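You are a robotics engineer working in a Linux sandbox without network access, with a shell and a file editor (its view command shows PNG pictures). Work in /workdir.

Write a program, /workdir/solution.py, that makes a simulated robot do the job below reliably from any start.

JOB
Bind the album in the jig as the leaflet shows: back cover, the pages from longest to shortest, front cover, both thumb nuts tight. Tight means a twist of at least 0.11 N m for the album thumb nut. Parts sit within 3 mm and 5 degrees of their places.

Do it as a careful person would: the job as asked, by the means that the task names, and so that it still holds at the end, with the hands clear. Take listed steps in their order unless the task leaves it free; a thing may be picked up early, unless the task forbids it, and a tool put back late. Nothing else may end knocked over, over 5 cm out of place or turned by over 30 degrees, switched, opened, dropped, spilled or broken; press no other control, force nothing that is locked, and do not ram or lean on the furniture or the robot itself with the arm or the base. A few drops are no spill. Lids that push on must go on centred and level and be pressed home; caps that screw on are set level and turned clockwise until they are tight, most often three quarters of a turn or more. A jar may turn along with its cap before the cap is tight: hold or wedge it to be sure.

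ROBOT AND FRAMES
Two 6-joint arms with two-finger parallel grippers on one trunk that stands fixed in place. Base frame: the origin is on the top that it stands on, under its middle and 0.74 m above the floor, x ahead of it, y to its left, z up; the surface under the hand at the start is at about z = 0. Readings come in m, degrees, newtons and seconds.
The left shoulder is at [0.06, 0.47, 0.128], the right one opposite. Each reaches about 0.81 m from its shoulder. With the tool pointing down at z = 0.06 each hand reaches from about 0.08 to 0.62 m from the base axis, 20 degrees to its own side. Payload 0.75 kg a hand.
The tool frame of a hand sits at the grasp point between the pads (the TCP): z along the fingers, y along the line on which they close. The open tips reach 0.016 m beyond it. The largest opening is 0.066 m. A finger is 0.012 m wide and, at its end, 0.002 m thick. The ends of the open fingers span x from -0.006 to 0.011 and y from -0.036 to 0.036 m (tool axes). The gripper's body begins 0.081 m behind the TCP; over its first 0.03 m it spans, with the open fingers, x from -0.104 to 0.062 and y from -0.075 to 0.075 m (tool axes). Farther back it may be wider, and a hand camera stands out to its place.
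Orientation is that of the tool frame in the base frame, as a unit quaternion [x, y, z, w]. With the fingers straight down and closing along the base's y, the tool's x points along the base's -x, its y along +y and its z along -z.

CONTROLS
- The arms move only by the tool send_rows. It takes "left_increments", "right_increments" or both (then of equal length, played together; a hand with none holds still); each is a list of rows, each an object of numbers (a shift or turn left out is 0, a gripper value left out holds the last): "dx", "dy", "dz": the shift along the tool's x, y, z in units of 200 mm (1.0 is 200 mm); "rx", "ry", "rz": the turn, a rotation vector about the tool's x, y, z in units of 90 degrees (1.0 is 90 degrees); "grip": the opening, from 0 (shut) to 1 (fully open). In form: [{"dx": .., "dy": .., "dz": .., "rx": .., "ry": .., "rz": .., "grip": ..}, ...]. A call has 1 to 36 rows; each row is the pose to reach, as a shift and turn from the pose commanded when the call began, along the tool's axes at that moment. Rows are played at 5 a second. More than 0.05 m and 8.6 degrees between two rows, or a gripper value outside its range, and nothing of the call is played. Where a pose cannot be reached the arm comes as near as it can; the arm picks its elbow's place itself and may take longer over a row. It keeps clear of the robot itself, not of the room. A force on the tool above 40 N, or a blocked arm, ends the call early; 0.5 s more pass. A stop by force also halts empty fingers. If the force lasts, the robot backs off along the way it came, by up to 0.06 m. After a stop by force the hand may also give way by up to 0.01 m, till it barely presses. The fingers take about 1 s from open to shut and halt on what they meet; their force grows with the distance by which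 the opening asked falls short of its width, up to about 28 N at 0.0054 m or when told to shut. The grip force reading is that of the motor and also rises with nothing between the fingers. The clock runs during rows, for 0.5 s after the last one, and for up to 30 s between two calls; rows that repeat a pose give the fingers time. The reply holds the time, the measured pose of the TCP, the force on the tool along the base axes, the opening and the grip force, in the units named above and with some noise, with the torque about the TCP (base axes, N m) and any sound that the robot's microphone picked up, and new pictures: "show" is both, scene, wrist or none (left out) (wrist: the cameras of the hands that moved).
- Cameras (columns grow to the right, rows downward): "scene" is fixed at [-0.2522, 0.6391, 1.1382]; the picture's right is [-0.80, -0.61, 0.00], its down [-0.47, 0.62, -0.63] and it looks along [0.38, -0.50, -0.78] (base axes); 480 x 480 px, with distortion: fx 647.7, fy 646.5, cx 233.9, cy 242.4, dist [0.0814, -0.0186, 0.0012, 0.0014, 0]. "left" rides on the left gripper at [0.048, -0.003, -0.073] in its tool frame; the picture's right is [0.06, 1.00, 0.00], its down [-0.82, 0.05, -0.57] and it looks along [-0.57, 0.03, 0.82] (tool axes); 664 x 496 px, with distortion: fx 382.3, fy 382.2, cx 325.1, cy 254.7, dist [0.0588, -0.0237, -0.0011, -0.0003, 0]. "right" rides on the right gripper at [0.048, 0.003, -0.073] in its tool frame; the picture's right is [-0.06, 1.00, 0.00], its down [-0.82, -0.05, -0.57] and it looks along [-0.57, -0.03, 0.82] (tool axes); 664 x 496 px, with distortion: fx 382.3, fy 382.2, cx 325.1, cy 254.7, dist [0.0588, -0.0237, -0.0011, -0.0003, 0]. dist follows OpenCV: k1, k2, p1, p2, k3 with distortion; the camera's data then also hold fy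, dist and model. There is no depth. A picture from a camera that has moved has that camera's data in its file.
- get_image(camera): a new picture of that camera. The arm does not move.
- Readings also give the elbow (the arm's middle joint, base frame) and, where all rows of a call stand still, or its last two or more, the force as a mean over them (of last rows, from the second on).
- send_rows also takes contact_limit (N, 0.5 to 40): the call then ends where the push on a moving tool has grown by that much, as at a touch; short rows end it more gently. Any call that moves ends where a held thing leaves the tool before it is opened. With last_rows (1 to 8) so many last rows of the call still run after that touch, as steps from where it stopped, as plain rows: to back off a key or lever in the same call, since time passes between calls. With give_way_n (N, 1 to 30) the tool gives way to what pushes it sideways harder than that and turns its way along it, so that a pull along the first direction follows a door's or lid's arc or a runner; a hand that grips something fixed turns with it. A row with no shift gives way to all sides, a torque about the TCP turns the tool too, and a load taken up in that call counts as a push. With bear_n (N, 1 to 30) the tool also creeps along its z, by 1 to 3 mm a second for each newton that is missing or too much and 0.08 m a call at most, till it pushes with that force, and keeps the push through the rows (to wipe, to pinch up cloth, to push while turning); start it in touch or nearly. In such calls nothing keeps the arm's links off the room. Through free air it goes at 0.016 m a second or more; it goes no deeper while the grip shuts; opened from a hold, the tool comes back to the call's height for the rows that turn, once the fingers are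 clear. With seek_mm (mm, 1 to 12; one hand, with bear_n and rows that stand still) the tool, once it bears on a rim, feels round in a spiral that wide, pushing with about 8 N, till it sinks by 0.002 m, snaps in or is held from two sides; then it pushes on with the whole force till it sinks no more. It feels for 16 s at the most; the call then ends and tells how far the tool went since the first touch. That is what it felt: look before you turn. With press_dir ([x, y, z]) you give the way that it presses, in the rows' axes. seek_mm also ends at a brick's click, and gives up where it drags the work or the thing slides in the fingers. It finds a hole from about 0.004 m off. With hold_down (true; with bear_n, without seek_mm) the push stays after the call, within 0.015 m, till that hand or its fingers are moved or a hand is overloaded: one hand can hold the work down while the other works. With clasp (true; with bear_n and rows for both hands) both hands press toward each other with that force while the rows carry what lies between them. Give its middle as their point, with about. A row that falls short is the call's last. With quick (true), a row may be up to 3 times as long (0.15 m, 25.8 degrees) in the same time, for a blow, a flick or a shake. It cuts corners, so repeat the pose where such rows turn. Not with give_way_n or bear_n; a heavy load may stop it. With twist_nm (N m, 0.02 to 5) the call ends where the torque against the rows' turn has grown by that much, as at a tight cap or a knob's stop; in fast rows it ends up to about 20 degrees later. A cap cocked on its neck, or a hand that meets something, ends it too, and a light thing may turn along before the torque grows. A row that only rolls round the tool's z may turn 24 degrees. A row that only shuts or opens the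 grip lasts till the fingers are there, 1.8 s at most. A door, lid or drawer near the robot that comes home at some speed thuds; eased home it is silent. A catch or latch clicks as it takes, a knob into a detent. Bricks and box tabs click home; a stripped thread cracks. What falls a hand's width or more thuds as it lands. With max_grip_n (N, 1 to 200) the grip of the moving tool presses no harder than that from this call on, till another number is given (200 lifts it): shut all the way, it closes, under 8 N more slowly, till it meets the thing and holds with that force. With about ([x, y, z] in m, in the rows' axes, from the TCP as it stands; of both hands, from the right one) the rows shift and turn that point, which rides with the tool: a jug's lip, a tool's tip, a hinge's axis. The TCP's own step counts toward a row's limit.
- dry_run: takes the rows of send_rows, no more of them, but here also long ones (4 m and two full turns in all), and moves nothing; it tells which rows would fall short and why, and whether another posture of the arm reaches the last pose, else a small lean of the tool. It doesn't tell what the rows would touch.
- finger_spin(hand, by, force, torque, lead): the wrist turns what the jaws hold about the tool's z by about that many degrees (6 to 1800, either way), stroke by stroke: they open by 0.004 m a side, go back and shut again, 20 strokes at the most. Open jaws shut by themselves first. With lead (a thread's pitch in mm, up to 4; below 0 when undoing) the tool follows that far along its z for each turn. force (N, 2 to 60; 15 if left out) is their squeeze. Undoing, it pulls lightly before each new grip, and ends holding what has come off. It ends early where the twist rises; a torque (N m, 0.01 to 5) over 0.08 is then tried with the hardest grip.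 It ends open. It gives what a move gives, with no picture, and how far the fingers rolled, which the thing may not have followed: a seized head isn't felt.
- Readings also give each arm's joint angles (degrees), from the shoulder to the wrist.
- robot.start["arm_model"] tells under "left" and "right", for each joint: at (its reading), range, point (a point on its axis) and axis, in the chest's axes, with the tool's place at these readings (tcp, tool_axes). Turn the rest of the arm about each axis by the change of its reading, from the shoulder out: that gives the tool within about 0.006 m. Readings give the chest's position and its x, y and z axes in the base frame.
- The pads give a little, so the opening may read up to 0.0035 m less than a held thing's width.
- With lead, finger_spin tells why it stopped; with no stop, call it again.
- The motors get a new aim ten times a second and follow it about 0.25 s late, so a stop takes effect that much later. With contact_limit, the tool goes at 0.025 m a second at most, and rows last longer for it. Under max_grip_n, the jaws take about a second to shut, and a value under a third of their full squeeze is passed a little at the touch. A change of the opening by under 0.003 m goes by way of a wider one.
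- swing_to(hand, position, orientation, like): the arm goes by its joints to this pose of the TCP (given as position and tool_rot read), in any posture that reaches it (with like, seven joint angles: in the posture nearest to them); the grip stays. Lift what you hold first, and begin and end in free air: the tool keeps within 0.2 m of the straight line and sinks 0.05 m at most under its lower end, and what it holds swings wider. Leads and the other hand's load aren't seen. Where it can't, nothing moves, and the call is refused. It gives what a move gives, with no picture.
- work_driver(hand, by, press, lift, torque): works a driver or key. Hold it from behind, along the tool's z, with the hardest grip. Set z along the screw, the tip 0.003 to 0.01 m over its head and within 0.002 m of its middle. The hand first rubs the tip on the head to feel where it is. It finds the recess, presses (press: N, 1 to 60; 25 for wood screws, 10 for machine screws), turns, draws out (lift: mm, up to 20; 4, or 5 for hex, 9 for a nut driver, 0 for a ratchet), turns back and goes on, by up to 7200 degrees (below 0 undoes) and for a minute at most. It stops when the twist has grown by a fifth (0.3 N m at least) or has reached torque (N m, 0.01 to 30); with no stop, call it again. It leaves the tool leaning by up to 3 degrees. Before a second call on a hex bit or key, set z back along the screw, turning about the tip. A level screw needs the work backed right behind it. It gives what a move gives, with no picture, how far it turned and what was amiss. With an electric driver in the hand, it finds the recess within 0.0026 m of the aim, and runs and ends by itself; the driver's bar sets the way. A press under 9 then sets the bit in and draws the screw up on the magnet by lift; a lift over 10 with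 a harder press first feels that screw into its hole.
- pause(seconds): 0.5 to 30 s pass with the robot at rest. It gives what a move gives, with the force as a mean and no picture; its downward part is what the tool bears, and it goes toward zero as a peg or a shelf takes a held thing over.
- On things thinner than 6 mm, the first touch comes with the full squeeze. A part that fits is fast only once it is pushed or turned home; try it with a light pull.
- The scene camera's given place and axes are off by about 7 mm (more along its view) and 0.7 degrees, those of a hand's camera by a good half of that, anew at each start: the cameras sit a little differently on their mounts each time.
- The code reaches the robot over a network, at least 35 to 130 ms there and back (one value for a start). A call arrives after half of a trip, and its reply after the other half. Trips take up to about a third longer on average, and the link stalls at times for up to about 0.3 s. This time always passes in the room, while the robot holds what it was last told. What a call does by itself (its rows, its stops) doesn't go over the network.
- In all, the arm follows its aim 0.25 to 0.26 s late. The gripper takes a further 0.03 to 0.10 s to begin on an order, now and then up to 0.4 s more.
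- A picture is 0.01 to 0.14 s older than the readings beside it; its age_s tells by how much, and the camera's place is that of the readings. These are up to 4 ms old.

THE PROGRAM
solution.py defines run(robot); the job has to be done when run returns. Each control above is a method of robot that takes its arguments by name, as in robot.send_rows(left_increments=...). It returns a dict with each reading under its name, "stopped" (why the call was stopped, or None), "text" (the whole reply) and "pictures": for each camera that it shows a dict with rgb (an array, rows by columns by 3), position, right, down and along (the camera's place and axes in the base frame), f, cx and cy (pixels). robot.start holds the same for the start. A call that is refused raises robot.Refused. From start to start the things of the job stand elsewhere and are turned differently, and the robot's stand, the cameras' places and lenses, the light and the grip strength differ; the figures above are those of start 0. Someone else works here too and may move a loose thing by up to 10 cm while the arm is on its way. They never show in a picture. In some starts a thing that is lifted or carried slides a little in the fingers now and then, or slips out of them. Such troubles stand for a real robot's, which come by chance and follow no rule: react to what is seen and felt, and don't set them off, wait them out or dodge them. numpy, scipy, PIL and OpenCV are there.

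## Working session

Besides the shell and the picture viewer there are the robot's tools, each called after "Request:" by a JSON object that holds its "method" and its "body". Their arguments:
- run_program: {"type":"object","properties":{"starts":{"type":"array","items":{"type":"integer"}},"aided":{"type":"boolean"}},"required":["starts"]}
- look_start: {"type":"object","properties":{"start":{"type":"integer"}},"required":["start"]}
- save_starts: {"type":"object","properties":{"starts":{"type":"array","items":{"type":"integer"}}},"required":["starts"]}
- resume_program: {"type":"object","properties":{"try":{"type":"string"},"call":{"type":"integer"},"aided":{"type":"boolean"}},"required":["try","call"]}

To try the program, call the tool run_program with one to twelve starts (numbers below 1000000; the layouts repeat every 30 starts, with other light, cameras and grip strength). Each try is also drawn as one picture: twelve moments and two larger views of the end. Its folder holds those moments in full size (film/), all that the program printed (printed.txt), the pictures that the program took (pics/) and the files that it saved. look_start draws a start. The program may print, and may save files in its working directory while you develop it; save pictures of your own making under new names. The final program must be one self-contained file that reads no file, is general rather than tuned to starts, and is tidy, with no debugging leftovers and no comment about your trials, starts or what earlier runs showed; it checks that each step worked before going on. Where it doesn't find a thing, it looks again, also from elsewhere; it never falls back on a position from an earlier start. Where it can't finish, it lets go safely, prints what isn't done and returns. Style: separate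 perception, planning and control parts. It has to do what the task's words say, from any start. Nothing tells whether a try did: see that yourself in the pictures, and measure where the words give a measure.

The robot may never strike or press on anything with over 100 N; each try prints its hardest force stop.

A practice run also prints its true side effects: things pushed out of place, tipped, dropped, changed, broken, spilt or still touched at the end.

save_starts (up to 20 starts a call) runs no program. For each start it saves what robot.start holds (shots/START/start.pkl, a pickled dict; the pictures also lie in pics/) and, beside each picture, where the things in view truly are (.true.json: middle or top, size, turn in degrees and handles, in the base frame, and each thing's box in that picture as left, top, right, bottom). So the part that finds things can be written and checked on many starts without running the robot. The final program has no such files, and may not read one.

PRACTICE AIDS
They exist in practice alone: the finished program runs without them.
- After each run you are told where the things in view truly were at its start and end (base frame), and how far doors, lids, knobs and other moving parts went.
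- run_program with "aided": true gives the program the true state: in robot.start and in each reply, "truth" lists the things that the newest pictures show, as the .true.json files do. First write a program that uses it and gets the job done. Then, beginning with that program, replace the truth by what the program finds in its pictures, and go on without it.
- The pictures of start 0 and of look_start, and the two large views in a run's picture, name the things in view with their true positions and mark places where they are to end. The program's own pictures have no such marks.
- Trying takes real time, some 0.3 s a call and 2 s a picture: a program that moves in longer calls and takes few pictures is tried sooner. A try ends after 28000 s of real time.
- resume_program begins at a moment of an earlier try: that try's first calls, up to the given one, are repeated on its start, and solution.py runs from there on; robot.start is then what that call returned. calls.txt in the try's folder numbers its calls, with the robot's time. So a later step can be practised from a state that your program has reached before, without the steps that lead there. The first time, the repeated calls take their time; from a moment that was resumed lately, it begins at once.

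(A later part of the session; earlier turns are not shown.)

```bash
cd /workdir && cat tools/nuts.sh; for s in 61 62 64 66 67 69 70 78; do echo "== $s"; bash tools/nuts.sh runs/032_start$s | cut -c1-1500; done
```

```text
#!/bin/bash
# compact view of the nut stage
grep "STEP\|PRINT\|on post\|follow\|truth\|Error" $1/log.txt | python3 -c "
import sys,re
buf=[]
for l in sys.stdin:
    m=re.search(r'follow (\d+) q6 (\S+) twist (\S+) None \[(.*?)\] F \[(.*?)\] gap (\S+)',l)
    if m:
        z=float(m[4].split()[2]); buf.append('%.0f:%.2f'%(float(m[2]),float(m[3]))+('(z%.0f F%.0f)'%(z,float(m[5].split(',')[2])) if int(m[1])>3 else '')); continue
    if buf: print('      ',' '.join(buf)); buf=[]
    print(re.sub(' +',' ',l.strip())[:200])
if buf: print('      ',' '.join(buf))
"
== 61
[ 69.4 c32 p10] STEP back cover
[156.8 c76 p18] STEP purple page
[231.5 c122 p26] STEP blue page
[286.3 c163 p34] STEP green page
[357.9 c212 p42] STEP yellow page
[431.2 c257 p50] STEP orange page
[488.6 c300 p58] STEP red page
[552.6 c343 p66] STEP front cover
[591.7 c373 p72] PRINT the front cover is not seen in the fingers
[608.2 c382 p72] STEP front cover
[669.9 c430 p81] STEP first thumb nut
[677.6 c436 p83] PRINT the first thumb nut is not seen where it was
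[767.4 c482 p97] STEP first thumb nut
[819.3 c526 p105] STEP first thumb nut
       -115:0.11 -69:0.11 -24:0.05 21:0.13 65:0.09 110:0.10 -158:-0.12(z99 F-1)
[839.5 c537 p106] on post [307.05 -77.51 52.8 -0.01 0.35] height 5.1 in hand [ 1.05 1.08 46.8 ] off post [ 0.46 1.03 -4.36]
[845.9 c543 p107] on post [307.03 -77.38 53.05 -0.07 0.21] height 5.4 in hand [ 1.09 -0.81 21.88] off post [ 0.38 1.14 -4.1 ]
       150:0.14(z73 F1) 151:0.12 -158:-0.06(z73 F-0)
[858.2 c550 p108] on post [306.84 -77.92 52.44 0.06 0.2 ] height 4.7 in hand [-0.17 -0.6 21.16] off post [ 0.2 0.66 -4.7 ]
       151:0.12(z73 F1) 152:0.11 -157:-0.11(z73 F0)
[870.7 c557 p109] on post [307.18 -78.67 51.97 0.02 0.4 ] height 4.3 in hand [ 0.28 1.18 21.01] off post [ 0.56 0.05 -5.17]
       152:0.12(z72 F3) 152:0.13 -157:-0.06(z72 F1)
[883.2 c564 p110] on post [307.18 -78.26 51.34 -0.1 0.74] height 3.6 in hand [-0.17 0.35 20.07] off post [ 0.59 0.55 -5.81]
       153:0.13(z70 F2) 153:0.09 -156:-0.10(z69 F2)
[895.6 c571 p111] on post [306.8 -78.6 49.97 0.05 0.35] height 2.3 in hand [-1.01 1.91 18.59] off post [ 0.24 0.28 -7.17]
[905.9 c580 p112] on post [306.87 -78.5 50.05 -0.02 0.63] height 2.4 in hand [ 1.15 -0.79 19.97] off post [ 0.33 0.42 -7.09]
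[912.9 c586 p113] on post [306.94 -78.45 49.98 -0.01 0.54] height 2.3 in hand [ 0.64 -0.21 22.34] off post [ 0.42 0.5 -7.16]
       151:0.10(z70 F2) 151:0.07 -159:-0.05(z71 F1)
[925.5 c593 p114] on post [306.71 -78.26 49.44 -0.03 1.06] height 1.7 in hand [ 0.17 0.9 21.3 ] off post [ 0.22 0.7 -7.7 ]
       36:0.12(z70 F2) 51:0.11 66:0.14 81:0.13 96:0.11 111:0.14 126:0.16 141:0.09 156:0.12 156:0.13 -158:-0.07(z70 F-0)
[943.6 c608 p115] on post [306.72 -78.51 48.84 -0.03 1.21] height 1.1 in hand [ 0.08 0.67 20.84] off post [ 0.26 0.47 -8.3 ]
       -144:0.09 -128:0.11 -113:0.12 -98:0.12 -83:0.03 -68:0.12 -53:0.09 -38:0.09 -23:0.05 -8:0.09 7:0.11 22:0.07 37:0.08 52:0.07 68:0.07 82:0.15 97:0.09 112:0.10 127:0.14 142:0.18 157:0.20 157:0.10 -157:-0.09(z68 F-1)
[969.6 c635 p116] on post [306.88 -78.42 47.71 -0.1 1.52] height 0.0 in hand [ 0.67 0.94 20.46] off post [ 0.43 0.57 -9.42]
       -143:0.18 -128:0.30 -112:0.32 -112:0.24
[980.2 c644 p116] STEP second thumb nut
[1040.4 c690 p124] STEP second thumb nut
       -114:0.15 -69:0.07 -24:0.07 21:0.10 66:0.08 111:0.09 -158:-0.09(z101 F1)
[1067.7 c703 p125] on post [306.33 -17.18 52.83 0.04 0.54] height 5.1 in hand [-1.84 0.12 47.76] off post [-0.35 -0.11 -4.36]
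[1084.1 c718 p126] on post [306.72 -17.09 53.28 -0.06 0.74] height 5.6 in hand [ 0.81 -0.38 21.84] off post [-0.03 -0.13 -3.9 ]
       150:0.12(z73 F1) 151:0.14 -158:-0.06(z73 F-3)
[1096.5 c725 p127] on post [305.93 -18.16 52.53 -0.07 0.41] height 4.8 in hand [-0.5 -1.22 20.22] off post [-0.77 -1. -4.65]
       151:0.08(z73 F0) 151:0.17 -157:-0.10(z74 F0)
[1108.7 c732 p128] on post [306.44 -18.5 51.94 -0.08 0.91] height 4.2 in hand [-1.02 1.48 21.97] off post [-0.26 -1.2 -5.24]
       152:0.10(z73 F1) 152:0.09 -157:-0.14(z72 F-2)
[1121.0 c739 p129] on post [306.68 -18.32 51.23 -0.09 1.12] height 3.5 in hand [-0.53 0.62 20.88] off post [-0.03 -0.92 -5.96]
       152:0.13(z71 F2) 153:0.14 -156:-0.09(z70 F0)
[1133.1 c746 p130] on post [306.34 -18.04 50.12 0.02 0.3 ] height 2.4 in hand [-1.64 0.46 20.28] off post [-0.39 -0.59 -7.08]
[1141.4 c753 p131] on post [306.45 -18.44 50.24 -0.04 1.5 ] height 2.5 in hand [ 0.96 1.07 21.9 ] off post [-0.3 -0.94 -6.96]
       150:0.13(z71 F1) 151:0.13 -158:-0.05(z72 F-2)
[1153.7 c760 p132] on post [306.04 -18.46 49.54 -0.07 1.34] height 1.8 in hand [ 0.91 0.82 22.12] off post [-0.69 -0.91 -7.66]
       72:0.10(z71 F0) 87:0.11 102:0.17 117:0.11 132:0.12 147:0.14 147:0.10 -158:-0.10(z71 F1)
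[1168.9 c772 p133] on post [305.91 -18.43 49.21 -0.02 1.73] height 1.5 in hand [-1.2 1.17 21.73] off post [-0.8 -0.84 -8. ]
       -47:0.11(z70 F7) -32:0.05 -16:0.08 -2:0.12 13:0.09 28:0.11 43:0.11 59:0.07 73:0.14 88:0.14 103:0.15 118:0.11 133:0.12 148:0.12 149:0.10 -157:-0.06(z69 F0)
[1189.6 c792 p134] on post [306.07 -18.37 47.87 0.08 1.29] height 0.2 in hand [ 0.87 0.99 21.57] off post [-0.64 -0.76 -9.34]
       -143:0.08 -128:0.11 -112:0.08 -98:0.08 -82:0.10 -67:0.14 -52:0.11 -37:0.05 -22:0.05 -7:0.08 7:0.18 22:0.26 37:0.41 37:0.37
== 62
[ 69.9 c32 p10] STEP back cover
[152.9 c74 p18] STEP purple page
[230.3 c122 p26] STEP blue page
[291.6 c162 p34] STEP green page
[354.2 c208 p42] STEP yellow page
[429.7 c254 p50] STEP orange page
[486.6 c295 p58] STEP red page
[549.8 c338 p66] STEP front cover
[599.8 c380 p74] STEP first thumb nut
[618.0 c390 p77] PRINT the first thumb nut is not seen where it was
[623.4 c394 p78] STEP first thumb nut
[673.6 c437 p86] STEP first thumb nut
       113:0.08 68:0.07 23:0.06 -22:0.05 -67:0.06 -112:0.06 157:-0.04(z103 F-1)
[701.6 c450 p87] on post [351.45 77.2 53.77 0.09 0.57] height 6.1 in hand [ 0.74 3.63 49.46] off post [-0.04 0.26 -3.41]
[709.0 c457 p88] on post [351.48 77. 53.88 -0.04 0.41] height 6.2 in hand [ 2.16 -0.49 22.69] off post [ 0.01 0.04 -3.29]
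       -151:0.08(z75 F2) -151:0.05 158:-0.05(z76 F1)
[721.4 c464 p89] on post [352.21 76.73 53.14 -0.01 0.31] height 5.4 in hand [ 0.63 -1.72 23.1 ] off post [ 0.62 -0.18 -4.03]
[728.6 c470 p90] on post [352.23 76.95 53.11 0.03 0.42] height 5.4 in hand [ 1.63 -1.11 19.61] off post [ 0.55 0.07 -4.06]
[736.7 c477 p91] on post [352.35 76.92 53.1 -0.02 0.44] height 5.4 in hand [ 1.35 0.18 22.78] off post [ 0.59 0.07 -4.08]
       -151:0.10(z74 F8) -152:0.07 157:-0.06(z75 F-1)
[749.3 c484 p92] on post [352.08 76.7 52.36 0.02 0.29] height 4.7 in hand [ 0.4 0.93 22.55] off post [ 0.29 -0.14 -4.81]
       -152:0.05(z74 F1) -152:0.08 157:-0.02(z74 F1)
[762.0 c491 p93] on post [352.1 77.07 51.25 -0.02 0.43] height 3.6 in hand [-0.22 0.76 22.53] off post [ 0.29 0.23 -5.92]
       -152:0.07(z73 F5) -152:0.06 157:-0.02(z72 F2)
[774.6 c498 p94] on post [352.48 76.65 50.86 -0.08 0.92] height 3.2 in hand [-0.46 0.89 21.06] off post [ 0.63 -0.18 -6.32]
       -152:0.06(z71 F4) -152:0.03 157:-0.06(z69 F1)
[787.1 c505 p95] on post [352.18 76.6 49.75 -0.02 0.53] height 2.1 in hand [ 0.1 0.22 19.03] off post [ 0.31 -0.21 -7.42]
[794.4 c511 p96] on post [352.27 76.53 49.91 -0.06 0.58] height 2.2 in hand [ 0.62 0.5 22.23] off post [ 0.36 -0.28 -7.27]
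       -151:0.07(z71 F3) -152:0.12 158:-0.05(z71 F-1)
[806.6 c518 p97] on post [352.07 76.26 49.02 -0.11 0.86] height 1.3 in hand [-0.04 0.71 22.26] off post [ 0.13 -0.52 -8.16]
       114:0.08 99:0.06 84:0.12 69:0.10 54:0.10 39:0.09 25:0.09 10:0.09 -6:0.09 -21:0.08 -36:0.09 -51:0.11 -65:0.06 -80:0.12 -96:0.06 -110:0.03 -126:0.07 -140:0.14 -155:0.20 -155:0.18 157:-0.08(z70 F1)
[832.1 c543 p98] on post [352.34 76.54 47.96 -0.08 1.06] height 0.3 in hand [-1.11 0.42 22.06] off post [ 0.38 -0.24 -9.22]
       144:0.14 129:0.31 114:0.50 114:0.35
[843.1 c552 p98] STEP second thumb nut
[895.1 c596 p106] STEP second thumb nut
       114:0.04 68:0.03 24:0.03 -21:0.04 -66:0.03 -111:0.04 158:-0.04(z98 F-2)
[915.0 c607 p107] on post [351.63 137.44 53.89 -0.08 1.02] height 6.2 in hand [-0.09 1.29 44.68] off post [-0.47 0.76 -3.3 ]
[921.4 c613 p108] on post [351.93 137.35 54.08 -0.06 1.23] height 6.4 in hand [ 0.83 -0.16 22.41] off post [-0.21 0.59 -3.1 ]
       -151:0.16(z74 F6) -152:0.14 157:-0.04(z75 F-0)
[933.8 c620 p109] on post [351.49 137.06 52.76 -0.09 0.68] height 5.1 in hand [-0.52 -0.64 22.22] off post [-0.66 0.4 -4.4 ]
       -151:0.07(z74 F7) -152:0.10 157:0.00(z74 F0)
[946.2 c627 p110] on post [351.53 136.64 51.97 0.01 0.51] height 4.3 in hand [ 0.08 0.61 21.97] off post [-0.61 0.06 -5.18]
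       -151:0.02(z73 F5) -151:0.09 158:-0.04(z72 F0)
[958.5 c634 p111] on post [351.77 136.56 51.72 -0.06 1.29] height 4.0 in hand [-0.5 0.58 20.76] off post [-0.36 0.03 -5.42]
       -151:0.15(z71 F8) -152:0.09 157:-0.08(z69 F0)
[970.9 c641 p112] on post [351.75 136.64 50.71 -0.08 1.16] height 3.0 in hand [-1.5 0.39 18.64] off post [-0.38 0.15 -6.43]
[979.8 c649 p113] on post [351.69 136.66 50.72 -0.04 0.6 ] height 3.0 in hand [ 0.5 0.52 22.48] off post [-0.45 0.2 -6.41]
       -151:0.01(z70 F6) -151:0.14 158:-0.04(z71 F-0)
[992.0 c656 p114] on post [351.71 137.26 50.11 0.03 1.03] height 2.4 in hand [-0.27 -0.96 20.61] off post [-0.42 0.77 -7.03]
       -151:0.06(z69 F3) -151:0.11 157:-0.02(z69 F0)
[1004.5 c663 p115] on post [351.61 136.95 49.1 -0.04 1.05] height 1.4 in hand [ 0.83 -0.14 20.01] off post [-0.52 0.48 -8.03]
       86:0.04(z69 F8) 72:0.04 57:0.12 41:0.05 27:0.09 11:0.09 -3:0.15 -18:0.09 -34:0.02 -49:0.10 -63:0.15 -79:0.08 -93:0.11 -108:0.12 -123:0.07 -138:0.10 -153:0.17 -153:0.10 157:-0.08(z68 F0)
[1028.3 c686 p116] PRINT the front cover is not seen where it was
[1167.7 c749 p135] PRINT the front cover is not found
[1310.9 c810 p154] PRINT the front cover is not found
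[1460.6 c871 p173] PRINT the front cover is not found
[1501.6 c884 p177] STEP second thumb nut
       114:0.04 68:0.06 24:0.05 -21:0.09 -66:0.04 -111:0.04 158:-0.04(z102 F-0)
[1524.2 c895 p178] on post [351.44 136.7 47.92 -0.08 0.75] height 0.2 in hand [-0.93 -0.66 54.03] off post [-0.51 0.63 -9.27]
[1534.8 c905 p179] on post [351.61 136.55 48.05 -0.11 0.72] height 0.3 in hand [ 0.41 -0.25 22.86] off post [-0.4 0.38 -9.12]
       144:0.14 129:0.32 129:0.24
== 64
[ 67.6 c32 p10] STEP back cover
[148.4 c71 p18] STEP purple page
[214.3 c115 p26] STEP blue page
[269.2 c158 p34] STEP green page
[329.3 c202 p42] STEP yellow page
[404.7 c250 p50] STEP orange page
[465.8 c291 p58] STEP red page
[524.4 c335 p66] STEP front cover
[570.6 c374 p74] STEP first thumb nut
[627.7 c420 p82] STEP first thumb nut
       108:0.09 62:0.14 18:0.05 -27:0.12 -72:0.10 -117:0.08 152:-0.11(z107 F-0)
[654.8 c433 p83] on post [265.13 24.18 53.79 0.05 0.6 ] height 6.1 in hand [-3.46 1.3 52.89] off post [-0.22 0.18 -3.38]
[665.1 c443 p84] on post [265.17 24.19 53.96 0.01 0.38] height 6.3 in hand [ 0.58 -0.19 22.04] off post [-0.13 0.21 -3.22]
       -157:0.12(z74 F4) -158:0.14 151:-0.06(z74 F-1)
[677.4 c450 p85] on post [266.02 23.86 53.15 0.04 0.53] height 5.5 in hand [ 1.68 -0.93 21.19] off post [ 0.63 -0.09 -4.02]
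       -158:0.06(z74 F2) -158:0.11 151:-0.11(z73 F2)
[689.8 c457 p86] on post [265.92 23.86 52.27 0.07 0.2 ] height 4.6 in hand [ 1.15 -1.16 20.99] off post [ 0.42 -0.04 -4.9 ]
       -158:0.12(z72 F7) -158:0.12 151:-0.06(z72 F0)
[701.7 c464 p87] on post [265.84 23.82 51.49 0.06 0.36] height 3.8 in hand [ 0.88 -1.56 20.12] off post [ 0.31 -0.07 -5.67]
       -158:0.08(z70 F6) -158:0.11 150:-0.12(z69 F2)
[714.0 c471 p88] on post [265.23 23.99 50.42 0.08 0.32] height 2.7 in hand [-0.12 0.07 18.69] off post [-0.28 0.1 -6.75]
[722.8 c479 p89] on post [265.46 23.83 50.57 0.05 0.41] height 2.9 in hand [ 1.27 -0.27 20.93] off post [-0.04 -0.06 -6.6 ]
       -157:0.08(z69 F3) -158:0.05 151:-0.05(z71 F-2)
[735.2 c486 p90] on post [265.98 23.65 49.76 0.05 0.21] height 2.1 in hand [ 0.85 -1.32 20.76] off post [ 0.45 -0.23 -7.41]
       -158:0.11(z70 F3) -158:0.09 151:-0.12(z69 F0)
[747.5 c493 p91] on post [265.38 24.23 48.77 0.05 0.15] height 1.1 in hand [ 0.3 -0.15 20.58] off post [-0.1 0.33 -8.4 ]
       137:0.17 122:0.01 107:0.09 92:0.12 77:0.14 62:0.11 47:0.12 32:0.12 17:0.10 2:0.15 -13:0.10 -28:0.11 -43:0.10 -58:0.14 -73:0.10 -88:0.09 -103:0.14 -118:0.08 -133:0.13 -148:0.16 -163:0.22 -163:0.11 151:-0.08(z68 F1)
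[773.5 c520 p92] on post [265.62 24.81 48. 0.03 0.22] height 0.3 in hand [-0.43 0.8 19.85] off post [ 0.16 0.86 -9.17]
[781.4 c527 p93] on post [265.58 24.86 48.4 0.04 0.13] height 0.7 in hand [ 1.22 0.03 22.7 ] off post [ 0.16 0.89 -8.78]
       138:0.13 123:0.34 108:0.40 108:0.23
[792.0 c536 p93] STEP second thumb nut
[843.1 c581 p101] STEP second thumb nut
       107:0.10 62:0.10 17:0.09 -28:0.07 -73:0.10 -118:0.03 151:-0.03(z100 F0)
[862.9 c592 p102] on post [265.31 84.72 53.65 0.07 0.2 ] height 6.0 in hand [ 0.14 0.66 46.11] off post [-0.07 -0.37 -3.55]
[869.0 c598 p103] on post [265.32 84.87 54.01 -0.1 0.52] height 6.3 in hand [-0.1 -0.92 21.52] off post [ 0.02 -0.25 -3.2 ]
       -158:0.15(z74 F2) -158:0.09 152:-0.12(z74 F1)
[881.7 c605 p104] on post [265.52 84.97 52.63 -0.1 0.78] height 4.9 in hand [ 0.59 0.24 21.4 ] off post [ 0.21 -0.17 -4.57]
       -158:0.15(z73 F8) -158:0.09 151:-0.05(z73 F0)
[893.9 c612 p105] PRINT the front cover is not seen where it was
[936.3 c628 p109] STEP second thumb nut
       108:0.11 63:0.10 19:0.07 -27:0.05 -72:0.07 -117:0.12 152:-0.09(z104 F0)
[966.5 c641 p110] on post [265.87 84.38 51.88 0.05 0.74] height 4.2 in hand [-4.47 -2.18 52.08] off post [ 0.1 -0.1 -5.31]
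[975.4 c650 p111] on post [265.8 84.27 51.98 -0.07 0.36] height 4.3 in hand [ 0.72 0.28 22.45] off post [ 0.09 -0.28 -5.2 ]
       -158:0.12(z73 F6) -158:0.15 151:-0.09(z73 F1)
[987.4 c657 p112] on post [265.87 83.93 51.11 -0.1 0.07] height 3.4 in hand [ 0.07 0.15 21.96] off post [ 0.17 -0.59 -6.05]
       -158:0.10(z72 F7) -158:0.13 150:-0.10(z72 F-0)
[999.6 c664 p113] on post [265.84 84.18 50.19 -0.18 0.73] height 2.5 in hand [ 0.12 0.09 21.68] off post [ 0.13 -0.3 -6.97]
       -158:0.10(z70 F8) -158:0.15 150:-0.04(z69 F1)
[1012.0 c671 p114] on post [266.11 84.02 49.48 -0.17 0.27] height 1.8 in hand [ 0.53 -0.35 19.77] off post [ 0.36 -0.45 -7.67]
[1021.9 c680 p115] on post [265.77 84.22 49.69 -0.04 0.26] height 2.0 in hand [ 1.36 0.31 21.48] off post [ 0.04 -0.27 -7.48]
       -130:0.12(z69 F4) -146:0.12 -161:0.12 -161:0.13 151:-0.10(z69 F-1)
[1035.3 c689 p116] on post [265.92 83.86 48.57 -0.13 0.4 ] height 0.9 in hand [ 0.56 -1.51 21.02] off post [ 0.2 -0.61 -8.59]
       136:0.08 122:0.15 107:0.14 92:0.12 77:0.18 62:0.13 47:0.12 32:0.16 17:0.11 2:0.15 -13:0.16 -28:0.11 -43:0.12 -58:0.14 -73:0.17 -88:0.15 -103:0.12 -118:0.10 -133:0.10 -148:0.12 -163:0.20 -163:0.10 150:-0.11(z69 F0)
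[1060.2 c716 p117] on post [266.02 84.62 47.87 -0.14 0.22] height 0.2 in hand [ 0.37 -0.69 21.12] off post [ 0.29 0.08 -9.28]
       136:0.15 121:0.27 106:0.28 106:0.21
== 66
[ 69.6 c32 p10] STEP back cover
[154.7 c72 p18] STEP purple page
< truncated lines 191-307 >
...6 -0.35 -7.63]
       -79:0.08(z69 F9) -94:0.12 -109:0.13 -124:0.07 -139:0.11 -154:0.15 -154:0.16 154:-0.07(z68 F2)
[1501.8 c884 p150] on post [256.13 82.97 48.62 -0.02 0.37] height 0.9 in hand [ 0.15 1.05 19.59] off post [ 0.28 -0.2 -8.56]
[1510.0 c891 p151] on post [256.06 82.71 48.78 0.09 0.23] height 1.1 in hand [ 0.13 0.25 22.18] off post [ 0.2 -0.44 -8.4 ]
       141:0.09 126:0.14 111:0.15 96:0.17 82:0.12 67:0.16 51:0.12 37:0.10 22:0.15 6:0.14 -8:0.10 -24:0.12 -39:0.10 -54:0.16 -69:0.10 -84:0.06 -99:0.09 -114:0.10 -129:0.12 -144:0.10 -159:0.19 -159:0.15 155:-0.15(z70 F-1)
[1536.0 c918 p152] on post [255.78 83.75 48. 0.03 0.21] height 0.3 in hand [-0.33 0.52 21.99] off post [-0.06 0.51 -9.18]
       141:0.33 126:0.26 126:0.28
== 69
[ 67.1 c32 p10] STEP back cover
[144.7 c72 p18] STEP purple page
[211.8 c115 p26] STEP blue page
[263.0 c157 p34] STEP green page
[327.1 c202 p43] STEP yellow page
[394.4 c245 p51] STEP orange page
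[448.8 c289 p59] STEP red page
[505.0 c330 p67] STEP front cover
[550.0 c369 p75] STEP first thumb nut
[606.9 c416 p83] STEP first thumb nut
       -111:0.02 -66:0.05 -20:0.05 24:0.08 70:0.10 114:0.05 -155:-0.03(z99 F-0)
[626.6 c427 p84] on post [312.39 -71.55 53.88 -0.07 0.22] height 6.2 in hand [-0.45 -0.04 45.62] off post [-0.13 -0.36 -3.27]
[632.6 c433 p85] on post [312.43 -71.53 54.01 -0.14 0.4 ] height 6.3 in hand [-0.1 -0.03 22.39] off post [-0.18 -0.38 -3.14]
       154:0.09(z74 F3) 155:0.07 -154:-0.02(z74 F-2)
[644.7 c440 p86] on post [312.19 -71.92 53.21 -0.07 0.58] height 5.5 in hand [ 0.35 -1.1 21.27] off post [-0.39 -0.69 -3.95]
       155:0.13(z74 F3) 155:0.11 -154:-0.05(z74 F-0)
[656.7 c447 p87] on post [312.37 -71.86 52.39 -0.11 0.71] height 4.7 in hand [ 0.08 -0.38 21.68] off post [-0.19 -0.6 -4.76]
       155:0.10(z73 F2) 156:0.12 -153:-0.02(z73 F0)
[668.8 c454 p88] on post [312.02 -72.08 51.31 -0.2 0.48] height 3.6 in hand [-1.55 0.59 21.53] off post [-0.53 -0.79 -5.84]
       156:0.09(z71 F2) 156:0.08 -153:-0.09(z70 F1)
[680.7 c461 p89] on post [312.39 -72.21 50.73 0.01 0.92] height 3.0 in hand [-0.88 1.3 19.62] off post [-0.15 -0.9 -6.43]
[688.4 c468 p90] on post [312.41 -72.28 50.93 -0.11 1.16] height 3.2 in hand [ 0.23 0.31 22.21] off post [-0.12 -0.94 -6.24]
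       154:0.08(z71 F2) 154:0.07 -154:-0.05(z71 F0)
[700.7 c475 p91] on post [312.56 -72.14 50. -0.12 1.1 ] height 2.3 in hand [-0.09 -0.18 21.28] off post [ 0.02 -0.79 -7.18]
       155:0.12(z70 F2) 155:0.08 -154:-0.14(z71 F-1)
[712.7 c482 p92] on post [312.22 -72.11 49.08 0.2 0.8 ] height 1.4 in hand [ 0.37 -0.68 22.12] off post [-0.31 -0.75 -8.11]
       -90:0.06 -75:0.05 -60:0.08 -44:0.06 -30:0.10 -14:0.11 0:0.12 15:0.10 30:0.08 45:0.12 60:0.08 75:0.12 90:0.09 105:0.11 120:0.10 135:0.13 150:0.18 165:0.19 165:0.12 -153:-0.06(z69 F0)
[735.3 c506 p93] on post [312.37 -72.07 47.99 0.2 0.73] height 0.3 in hand [-0.07 -1.01 21.09] off post [-0.16 -0.71 -9.2 ]
       -139:0.18 -124:0.17 -109:0.31 -109:0.30
[745.8 c515 p93] STEP second thumb nut
[804.5 c561 p101] STEP second thumb nut
       -111:0.06 -65:0.02 -21:0.08 24:0.03 70:0.06 115:0.07 -154:-0.08(z102 F0)
[831.2 c574 p102] on post [276.16 -22.28 53.66 0. 0.33] height 6.0 in hand [-3.36 -3.76 48.23] off post [-0.51 0.35 -3.5 ]
[839.8 c582 p103] on post [276.31 -22.79 53.81 0.07 0.97] height 6.1 in hand [ 0.69 1.42 21.66] off post [-0.35 -0.27 -3.35]
       154:0.10(z73 F2) 154:0.08 -155:-0.06(z74 F-1)
[852.5 c589 p104] on post [276.58 -23.88 53.07 0.05 0.88] height 5.4 in hand [ 0.51 0.22 20.76] off post [-0.15 -1.19 -4.1 ]
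       154:0.10(z73 F3) 154:0.12 -154:-0.06(z73 F0)
[865.2 c596 p105] on post [276.52 -23.66 52.22 0.14 0.71] height 4.5 in hand [-0.09 0.44 20.79] off post [-0.24 -0.86 -4.95]
       155:0.06(z73 F2) 155:0.12 -154:-0.05(z72 F-0)
[877.3 c603 p106] on post [276.5 -23.73 51.35 0.05 1.05] height 3.7 in hand [-1.21 0.31 20.19] off post [-0.29 -0.87 -5.82]
       155:0.10(z70 F3) 156:0.09 -153:-0.03(z68 F-1)
[890.0 c610 p107] on post [276.61 -23.61 50.62 0.09 0.66] height 2.9 in hand [ 0.36 0.48 17.65] off post [-0.2 -0.69 -6.55]
[897.6 c617 p108] on post [276.44 -23.45 50.66 0.06 0.73] height 3.0 in hand [ 1.14 0.27 22.66] off post [-0.38 -0.51 -6.52]
       154:0.09(z73 F2) 155:0.10 -154:-0.04(z74 F-1)
[909.5 c624 p109] on post [276.52 -22.47 49.84 0.05 1.23] height 2.1 in hand [-0.22 0.59 23.89] off post [-0.3 0.41 -7.34]
       155:0.09(z72 F3) 155:0.07 -154:-0.04(z73 F-0)
[921.7 c631 p110] on post [277.05 -23.56 49.27 0.08 1.13] height 1.6 in hand [-1.27 0.41 24.22] off post [ 0.2 -0.68 -7.91]
       -20:0.11(z72 F5) -5:0.10 10:0.12 25:0.11 40:0.09 55:0.09 70:0.09 85:0.09 100:0.08 114:0.06 130:0.04 144:0.09 159:0.08 160:0.11 -153:-0.04(z71 F-0)
[941.5 c650 p111] on post [276.68 -23.76 48.2 0.11 0.8 ] height 0.5 in hand [-2.2 0.86 23.05] off post [-0.18 -0.84 -8.98]
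[949.0 c657 p112] on post [276.88 -23.65 48.74 0.14 0.91] height 1.0 in hand [ 0.29 0.43 22.3 ] off post [ 0.01 -0.71 -8.44]
       -140:0.10 -125:0.20 -111:0.18 -96:0.18 -81:0.37 -80:0.26
== 70
[ 68.1 c32 p10] STEP back cover
[153.8 c73 p18] STEP purple page
[228.4 c121 p26] STEP blue page
[290.6 c167 p34] STEP green page
[354.5 c211 p42] STEP yellow page
[411.3 c236 p47] PRINT the yellow page lies badly in the fingers
[433.4 c245 p47] STEP yellow page
[509.2 c292 p56] STEP orange page
[573.8 c335 p64] STEP red page
[634.1 c377 p72] STEP front cover
[686.7 c418 p80] STEP first thumb nut
[745.3 c464 p88] STEP first thumb nut
       -114:0.02 -69:0.06 -24:0.05 21:0.10 66:0.04 111:0.07 -157:-0.05(z100 F-1)
[765.1 c475 p89] on post [284.52 -24.35 53.58 0.08 0.88] height 5.9 in hand [-1.12 -0.82 46.59] off post [-0.37 -0.01 -3.56]
[771.5 c481 p90] on post [284.91 -24.59 53.7 0.02 0.51] height 6.0 in hand [ 1.12 0.73 22.21] off post [ 0.05 -0.18 -3.43]
       151:0.10(z74 F0) 152:0.10 -157:-0.07(z75 F-1)
[783.8 c488 p91] on post [284.25 -24.02 52.98 -0.06 0.27] height 5.3 in hand [ 0.73 -0.14 21.98] off post [-0.4 0.33 -4.14]
       152:0.11(z74 F4) 152:0.09 -156:-0.06(z74 F0)
[795.8 c495 p92] on post [284.38 -24.17 51.92 -0.09 0.79] height 4.2 in hand [-0.19 0.42 21.65] off post [-0.12 0.12 -5.18]
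       153:0.10(z72 F3) 153:0.11 -156:-0.07(z72 F-1)
[807.9 c502 p93] PRINT the front cover is not seen where it was
[860.7 c520 p97] STEP first thumb nut
       -113:0.04 -68:0.02 -23:0.04 22:0.09 67:0.08 112:0.09 -157:-0.07(z102 F1)
[884.3 c531 p98] on post [284.06 -24.54 50.99 -0.07 0.64] height 3.3 in hand [-1.46 1.87 50.73] off post [ 0.14 -0.34 -6.19]
[892.6 c539 p99] on post [284.52 -24.6 50.94 -0.12 0.39] height 3.2 in hand [ 0.65 -0.72 22.56] off post [ 0.49 -0.3 -6.22]
       153:0.10(z73 F1) 153:0.12 -157:-0.03(z72 F-1)
[905.0 c546 p100] on post [284.64 -24.68 50.22 0.08 0.51] height 2.5 in hand [ 0.99 -0.16 22.35] off post [ 0.49 -0.28 -6.92]
       152:0.11(z72 F2) 153:0.10 -156:-0.04(z71 F-1)
[917.4 c553 p101] on post [285.26 -24.98 49.39 0.09 0.25] height 1.7 in hand [ 0.24 0.19 22.18] off post [ 0.92 -0.47 -7.75]
       19:0.05(z71 F2) 34:0.09 49:0.08 64:0.12 79:0.09 94:0.12 109:0.08 124:0.12 139:0.12 154:0.15 154:0.08 -156:-0.02(z70 F0)
[936.2 c569 p102] on post [285.12 -24.92 48.57 0.04 0.61] height 0.9 in hand [ 0.63 -0.05 21.61] off post [ 0.67 -0.34 -8.57]
       -142:0.09 -127:0.12 -112:0.08 -97:0.07 -81:0.06 -66:0.05 -52:0.09 -37:0.04 -22:0.09 -6:0.09 8:0.06 23:0.06 38:0.11 53:0.10 68:0.12 83:0.08 98:0.12 113:0.17 128:0.14 143:0.17 143:0.15 -156:-0.04(z68 F2)
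[960.9 c595 p103] on post [285.39 -24.95 48.13 0.05 0.86] height 0.4 in hand [-0.36 -0.77 20.25] off post [ 0.81 -0.33 -9.01]
       -142:0.14 -127:0.23 -112:0.19 -111:0.10
[971.5 c604 p103] STEP second thumb nut
[1030.0 c649 p111] STEP second thumb nut
       110:0.04 65:0.08 20:0.08 -25:0.07 -70:0.05 -115:0.08 154:-0.05(z98 F0)
[1050.0 c660 p112] on post [318.31 26.19 53.58 -0.13 0.53] height 5.9 in hand [-1.1 -1.81 44.07] off post [ 0.09 0.61 -3.62]
[1057.1 c667 p113] on post [318.19 26.28 53.53 -0.06 0.77] height 5.8 in hand [ 1.71 0.31 22.28] off post [-0.03 0.75 -3.69]
       -155:0.08(z75 F4) -156:0.07 153:-0.03(z75 F1)
[1069.6 c674 p114] on post [318.5 25.71 52.88 0.12 0.21] height 5.2 in hand [ 1.18 -0.03 22.07] off post [ 0.23 0.27 -4.34]
       -156:0.06(z73 F0) -156:0.03 153:-0.07(z73 F-0)
[1082.2 c681 p115] on post [317.77 25.92 51.97 0.01 0.24] height 4.3 in hand [ 2.31 1.36 21.36] off post [-0.45 0.51 -5.26]
[1089.1 c687 p116] on post [317.89 25.42 52.36 -0.11 0.23] height 4.7 in hand [ 1.48 -0.46 20.43] off post [-0.36 0.06 -4.89]
       -155:0.06(z72 F3) -155:0.09 154:-0.03(z72 F-0)
[1101.5 c694 p117] on post [318.19 25.24 51.11 -0.11 0.23] height 3.4 in hand [ 0.3 0.38 21.12] off post [-0.1 -0.06 -6.15]
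       -156:0.08(z71 F1) -156:0.06 153:-0.05(z71 F0)
[1113.8 c701 p118] on post [317.87 25.45 50.28 -0.04 0.27] height 2.6 in hand [ 0.99 2.06 20.42] off post [-0.41 0.16 -6.98]
[1120.6 c707 p119] on post [317.91 25.29 50.52 -0.18 0.24] height 2.8 in hand [ 0.84 0.02 20.29] off post [-0.39 0.03 -6.74]
       -155:0.09(z70 F4) -156:0.10 154:-0.05(z70 F-2)
[1132.8 c714 p120] on post [318.51 24.55 49.36 -0.11 0.23] height 1.7 in hand [ 1.28 -0.69 21.14] off post [ 0.17 -0.65 -7.9 ]
       -11:0.09(z70 F2) -26:0.10 -40:0.07 -55:0.09 -70:0.09 -86:0.08 -100:0.07 -116:0.10 -130:0.08 -146:0.03 -160:0.07 -161:0.08 154:-0.04(z70 F0)
[1151.9 c731 p121] on post [318.51 24.88 48.62 -0.16 0.3 ] height 0.9 in hand [ 0.56 -0.45 21.13] off post [ 0.14 -0.28 -8.65]
       140:0.07 125:0.08 110:0.03 95:0.08 80:0.07 65:0.08 50:0.11 34:0.11 20:0.04 5:0.11 -10:0.09 -26:0.05 -40:0.06 -55:0.09 -71:0.09 -85:0.07 -100:0.05 -115:0.07 -130:0.10 -145:0.09 -160:0.22 -160:0.12 153:-0.05(z70 F2)
[1177.6 c758 p122] on post [318.74 24.86 48.03 -0.12 0.61] height 0.3 in hand [ 0.19 -0.79 21.29] off post [ 0.34 -0.26 -9.23]
       140:0.18 124:0.28 110:0.20 109:0.18
== 78
[ 68.5 c32 p10] STEP back cover
[150.8 c72 p18] STEP purple page
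[223.4 c117 p26] STEP blue page
[286.4 c165 p34] STEP green page
[350.6 c210 p42] STEP yellow page
[419.8 c254 p50] PRINT the yellow page is caught; lifting it again
[445.2 c279 p55] STEP orange page
[498.4 c319 p62] PRINT the orange page is caught; lifting it again
[519.4 c340 p66] PRINT the orange page is caught; lifting it again
[540.0 c361 p70] PRINT the orange page is caught; lifting it again
[542.8 c364 p71] PRINT the orange page does not go down
[561.1 c373 p71] STEP orange page
[644.2 c432 p80] STEP red page
[708.9 c478 p88] STEP front cover
[758.5 c520 p96] STEP first thumb nut
[783.9 c541 p100] PRINT the left arm stopped: stopped in row 1 (left hand): the held thing left the tool; the commanded pose is now the measured one
[800.1 c549 p101] STEP first thumb nut
[858.6 c598 p109] STEP first thumb nut
       111:0.10 66:0.08 21:0.11 -25:0.06 -70:0.10 -115:0.12 154:-0.11(z102 F-1)
[878.9 c609 p110] on post [353.09 136.71 53.72 0.02 0.84] height 6.0 in hand [ 2.03 2.42 47.84] off post [ 0.86 0.19 -3.48]
[885.9 c616 p111] on post [353.34 136.8 54.14 0.03 1.25] height 6.4 in hand [ 0.89 -0.24 21.08] off post [ 1.28 0.3 -3.06]
       -155:0.12(z73 F1) -155:0.14 154:-0.13(z74 F-1)
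[898.2 c623 p112] on post [355.09 136.2 53.1 0.03 0.94] height 5.4 in hand [ 3.75 -1.79 21.13] off post [ 2.79 -0.24 -4.09]
[905.0 c629 p113] on post [355. 136.01 53.18 0.04 0.86] height 5.5 in hand [ 0.81 -0.05 22.97] off post [ 2.47 -0.34 -4.01]
       -155:0.13(z74 F5) -156:0.11 154:-0.08(z74 F-0)
[917.2 c636 p114] on post [355.05 136.37 52.29 0.04 0.82] height 4.6 in hand [ 0.11 -0.43 21.94] off post [ 2.35 0.04 -4.89]
       -156:0.13(z73 F2) -156:0.12 153:-0.11(z73 F0)
[929.5 c643 p115] on post [355.59 135.83 51.69 -0.05 0.98] height 4.0 in hand [ 1.41 -1.32 20.84] off post [ 2.73 -0.43 -5.48]
       -157:0.09(z71 F5) -157:0.09 152:-0.07(z70 F2)
[941.8 c650 p116] on post [354.57 136.28 50.48 -0.04 0.47] height 2.8 in hand [ 0.6 -0.49 19.44] off post [ 1.67 0.04 -6.7 ]
[948.6 c656 p117] on post [355.09 136.6 50.76 -0.01 1.38] height 3.1 in hand [ 0.24 -1.33 21.76] off post [ 2.14 0.35 -6.43]
       -154:0.11(z70 F2) -154:0.11 155:-0.09(z70 F-0)
[961.0 c663 p118] on post [354.99 136.41 50.22 0.02 1.38] height 2.5 in hand [ 1.44 -0.95 19.86] off post [ 2.02 0.13 -6.97]
[967.8 c669 p119] on post [354.97 136.27 50.07 0.06 1.2 ] height 2.4 in hand [ 0.8 -0.12 22.81] off post [ 1.97 0.01 -7.12]
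       -154:0.11(z71 F0) -155:0.10 154:-0.08(z72 F-1)
[979.8 c676 p120] on post [355.39 136.53 49.43 0.01 1.4 ] height 1.7 in hand [ 1.51 0.08 22.36] off post [ 2.36 0.26 -7.77]
       -35:0.09(z71 F7) -50:0.07 -65:0.09 -80:0.13 -95:0.06 -110:0.14 -125:0.13 -140:0.18 -155:0.28 -155:0.24 154:-0.09(z71 F-0)
[997.1 c691 p121] on post [355.3 136.34 48.42 0.04 1.23] height 0.7 in hand [ 0.87 2.02 22.18] off post [ 2.22 0.08 -8.78]
[1003.6 c697 p122] on post [355.54 136.16 48.6 0.04 1.37] height 0.9 in hand [ 0.5 -0.71 22.17] off post [ 2.42 -0.09 -8.6 ]
       141:0.27 126:0.31 126:0.25
[1013.6 c705 p122] STEP second thumb nut
[1066.5 c750 p130] STEP second thumb nut
       111:0.11 66:0.09 20:0.04 -24:0.08 -70:0.09 -114:0.09 154:-0.09(z100 F-1)
[1086.1 c761 p131] on post [355.04 76.52 53.78 -0.04 0.69] height 6.1 in hand [-0.79 1.4 46.75] off post [-0.24 0.74 -3.42]
[1094.1 c769 p132] on post [354.81 76.18 53.72 -0.07 0.59] height 6.0 in hand [ 0.38 0.11 23.15] off post [-0.35 0.22 -3.48]
       -155:0.08(z75 F3) -155:0.15 154:-0.07(z77 F0)
[1106.9 c776 p133] on post [354.97 76.5 52.88 -0.09 0.21] height 5.2 in hand [-0.59 1.82 23.76] off post [-0.14 0.41 -4.32]
       -155:0.07(z75 F3) -155:0.10 154:-0.11(z75 F-1)
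[1118.8 c783 p134] on post [354.57 76.26 52.15 -0.04 0.08] height 4.4 in hand [ 1.66 1.41 23.01] off post [-0.48 0.1 -5.05]
       -156:0.12(z74 F5) -156:0.15 153:-0.08(z73 F0)
[1131.1 c790 p135] on post [356.02 75.71 51.12 -0.1 0.26] height 3.4 in hand [ 1.32 0.22 21.53] off post [ 0.85 -0.4 -6.08]
       -156:0.19(z71 F5) -157:0.12 152:-0.09(z70 F1)
[1143.3 c797 p136] on post [355.91 75.74 50.49 -0.04 0.35] height 2.8 in hand [ 0.76 0.83 19.15] off post [ 0.64 -0.33 -6.71]
[1157.2 c809 p137] on post [355.98 75.57 50.49 -0.12 0.54] height 2.8 in hand [ 0.9 0.12 23.17] off post [ 0.63 -0.47 -6.71]
       -154:0.13(z71 F2) -155:0.08 154:-0.08(z72 F-0)
[1169.2 c816 p138] on post [355.61 75.53 49.5 -0.09 0.36] height 1.8 in hand [ 0.83 1.47 22.54] off post [ 0.22 -0.47 -7.7 ]
       -60:0.06(z71 F9) -75:0.08 -90:0.08 -105:0.10 -120:0.06 -135:0.07 -150:0.12 -165:0.14 -165:0.12 154:-0.04(z71 F-0)
[1185.6 c830 p139] on post [355.64 75.84 48.53 -0.12 0.24] height 0.8 in hand [ 0.26 1.54 22.5 ] off post [ 0.21 -0.15 -8.66]
       139:0.11 124:0.11 109:0.14 94:0.12 79:0.15 64:0.14 49:0.10 34:0.13 19:0.11 4:0.12 -11:0.08 -26:0.08 -41:0.06 -56:0.10 -71:0.09 -86:0.11 -101:0.08 -116:0.08 -131:0.10 -146:0.14 -161:0.22 -161:0.21 153:-0.08(z70 F1)
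[1211.2 c857 p140] on post [354.93 75.87 48. 0.01 0.05] height 0.3 in hand [ 0.36 1.81 21.96] off post [-0.46 -0.11 -9.19]
       139:0.17 123:0.19 108:0.20 94:0.54 94:0.47
```

```bash
cd /workdir && grep -n "first thumb nut" runs/032_start61/log.txt | cut -c1-220 | head -30; grep -E "find .*nut" runs/032_start*/log.txt | grep -v False | cut -c1-150
```

```text
23:[ 69.4 c32 p10]     first thumb nut None
25:[ 69.4 c32 p10]   find first thumb nut pic 1 False
26:[ 69.4 c32 p10]   find first thumb nut pic 2 False
27:[ 69.4 c32 p10]   find first thumb nut pic 3 [198.3  120.51  17.67  -3.14   0.  ]
613:[669.9 c430 p81] STEP first thumb nut
621:[673.7 c433 p82] PICK first thumb nut left [198.64 116.65  20.24 -88.79   0.  ] grip [  0.77   0.   -21.35   0.    -5.     0.  ] cost 0.1 lean 0
623:[677.6 c436 p83]   find first thumb nut pic 83 False
626:[677.6 c436 p83]     fit first thumb nut 0.06 2/34 d [-0.13 -2.89 -0.08  0.05 -0.   -0.  ] sd [0.64 0.79 1.98 1.   1.   3.  ]
631:[677.6 c436 p83] PRINT the first thumb nut is not seen where it was
633:[680.9 c439 p84]   find first thumb nut pic 84 False
635:[685.4 c442 p85]   find first thumb nut pic 85 False
637:[692.5 c445 p86]   find first thumb nut pic 86 False
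640:[704.1 c449 p87]   find first thumb nut pic 87 False
643:[715.7 c453 p88]   find first thumb nut pic 88 False
645:[719.3 c456 p89]   find first thumb nut pic 89 False
647:[723.4 c459 p90]   find first thumb nut pic 90 False
649:[728.1 c462 p91]   find first thumb nut pic 91 False
651:[733.1 c465 p92]   find first thumb nut pic 92 False
653:[743.3 c469 p93]   find first thumb nut pic 93 False
655:[746.9 c472 p94]   find first thumb nut pic 94 False
657:[750.2 c475 p95]   find first thumb nut pic 95 False
660:[764.1 c479 p96]   find first thumb nut pic 96 False
662:[767.4 c482 p97]   find first thumb nut pic 97 [ 225.92 -288.91    6.06   -1.02    0.  ]
663:[767.4 c482 p97] STEP first thumb nut
671:[772.7 c485 p98] PICK first thumb nut right [ 225.91 -288.91    6.08   -2.48    0.  ] grip [ -0.   0. -21.   0.   0.   0.] cost 0.0 lean 0
675:[777.1 c488 p99]     fit first thumb nut 0.95 93/35 d [-0.41  0.6   1.11  0.48 -0.01 -0.02] sd [0.27 0.24 0.54 0.72 0.81 3.  ]
679:[780.3 c491 p100]     fit first thumb nut 0.94 101/44 d [-0.03  0.3  -0.39  0.37  0.02  0.25] sd [0.21 0.22 0.35 0.61 0.62 2.98]
690:[790.3 c500 p101]     fit first thumb nut 0.92 58/24 d [ 0.46 -0.13 -0.87  0.02 -1.43 -0.04] sd [0.34 0.15 0.38 0.6  0.64 2.  ]
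694:[796.1 c504 p102]     fit first thumb nut 0.95 63/24 d [-0.02 -0.17 -0.2  -0.66  0.28 -0.01] sd [0.32 0.14 0.37 0.58 0.55 2.  ]
706:[802.7 c510 p103]     fit first thumb nut 0.95 63/22 d [-0.22 -0.08  0.23 -0.28  0.4  -0.  ] sd [0.38 0.14 0.42 0.57 0.63 2.  ]
runs/032_start61/log.txt:[ 69.4 c32 p10]   find first thumb nut pic 3 [198.3  120.51  17.67  -3.14   0.  ]
runs/032_start61/log.txt:[ 69.4 c32 p10]   find second thumb nut pic 6 [193.99 133.57   6.7    0.93   0.  ]
runs/032_start61/log.txt:[767.4 c482 p97]   find first thumb nut pic 97 [ 225.92 -288.91    6.06   -1.02    0.  ]
runs/032_start62/log.txt:[ 69.9 c32 p10]   find first thumb nut pic 2 [ 262.03 -144.21    6.6    -0.33    0.  ]
runs/032_start62/log.txt:[ 69.9 c32 p10]   find second thumb nut pic 6 [229.47 289.73   7.46  -1.4    0.  ]
runs/032_start62/log.txt:[623.4 c394 p78]   find first thumb nut pic 78 [ 303.6  -192.01    5.71    2.59    0.  ]
runs/032_start63/log.txt:[ 67.3 c32 p10]   find first thumb nut pic 2 [ 201.98 -121.26    5.98    0.72    0.  ]
runs/032_start63/log.txt:[ 67.3 c32 p10]   find second thumb nut pic 6 [206.72 287.44   8.12  -0.26   0.  ]
runs/032_start64/log.txt:[ 67.6 c32 p10]   find first thumb nut pic 2 [ 169.15 -215.47    6.76    0.14    0.  ]
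runs/032_start64/log.txt:[ 67.6 c32 p10]   find second thumb nut pic 6 [186.92 219.07   7.17   0.33   0.  ]
runs/032_start65/log.txt:[ 70.0 c32 p10]   find first thumb nut pic 2 [ 203.22 -226.73   26.87    0.31    0.  ]
runs/032_start65/log.txt:[ 70.0 c32 p10]   find second thumb nut pic 6 [211.3  176.54   6.57  -0.54   0.  ]
runs/032_start65/log.txt:[599.3 c388 p75]   find first thumb nut pic 75 [ 207.94 -232.08    9.2    -0.98    0.  ]
runs/032_start66/log.txt:[ 69.6 c32 p10]   find first thumb nut pic 1 [ 201.74 -293.44    7.68   -0.29    0.  ]
runs/032_start66/log.txt:[ 69.6 c32 p10]   find second thumb nut pic 6 [222.81 131.38   6.97   1.39   0.  ]
runs/032_start67/log.txt:[ 69.4 c32 p10]   find first thumb nut pic 2 [ 137.42 -205.9     8.61    0.14    0.  ]
runs/032_start67/log.txt:[ 69.4 c32 p10]   find second thumb nut pic 6 [145.09 242.52   7.32  -0.83   0.  ]
runs/032_start68/log.txt:[ 69.1 c32 p10]   find first thumb nut pic 1 [ 281.56 -241.69    6.47   -0.81    0.  ]
runs/032_start68/log.txt:[ 69.1 c32 p10]   find second thumb nut pic 3 [246.3  147.86  24.03  -2.32   0.  ]
runs/032_start69/log.txt:[ 67.1 c32 p10]   find first thumb nut pic 1 [ 222.2  -297.41    5.8    -0.81    0.  ]
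runs/032_start69/log.txt:[ 67.1 c32 p10]   find second thumb nut pic 6 [215.51 146.93   5.85   3.35   0.  ]
runs/032_start70/log.txt:[ 68.1 c32 p10]   find first thumb nut pic 2 [ 225.24 -250.7    10.96   -2.43    0.  ]
runs/032_start70/log.txt:[ 68.1 c32 p10]   find second thumb nut pic 6 [217.12 184.37   6.7    0.91   0.  ]
runs/032_start78/log.txt:[ 68.5 c32 p10]   find first thumb nut pic 2 [ 254.72 -122.91    8.15   -1.03    0.  ]
runs/032_start78/log.txt:[ 68.5 c32 p10]   find second thumb nut pic 7 [237.33 274.72   7.8   -0.71   0.  ]
runs/032_start78/log.txt:[800.1 c549 p101]   find first thumb nut pic 101 [ 250.34 -123.51    7.53   -0.78    0.  ]
runs/032_start86/log.txt:[ 68.8 c32 p10]   find first thumb nut pic 2 [ 264.22 -147.2     6.65   -1.35    0.  ]
runs/032_start86/log.txt:[ 68.8 c32 p10]   find second thumb nut pic 6 [235.45 293.71   6.55   1.     0.  ]
```

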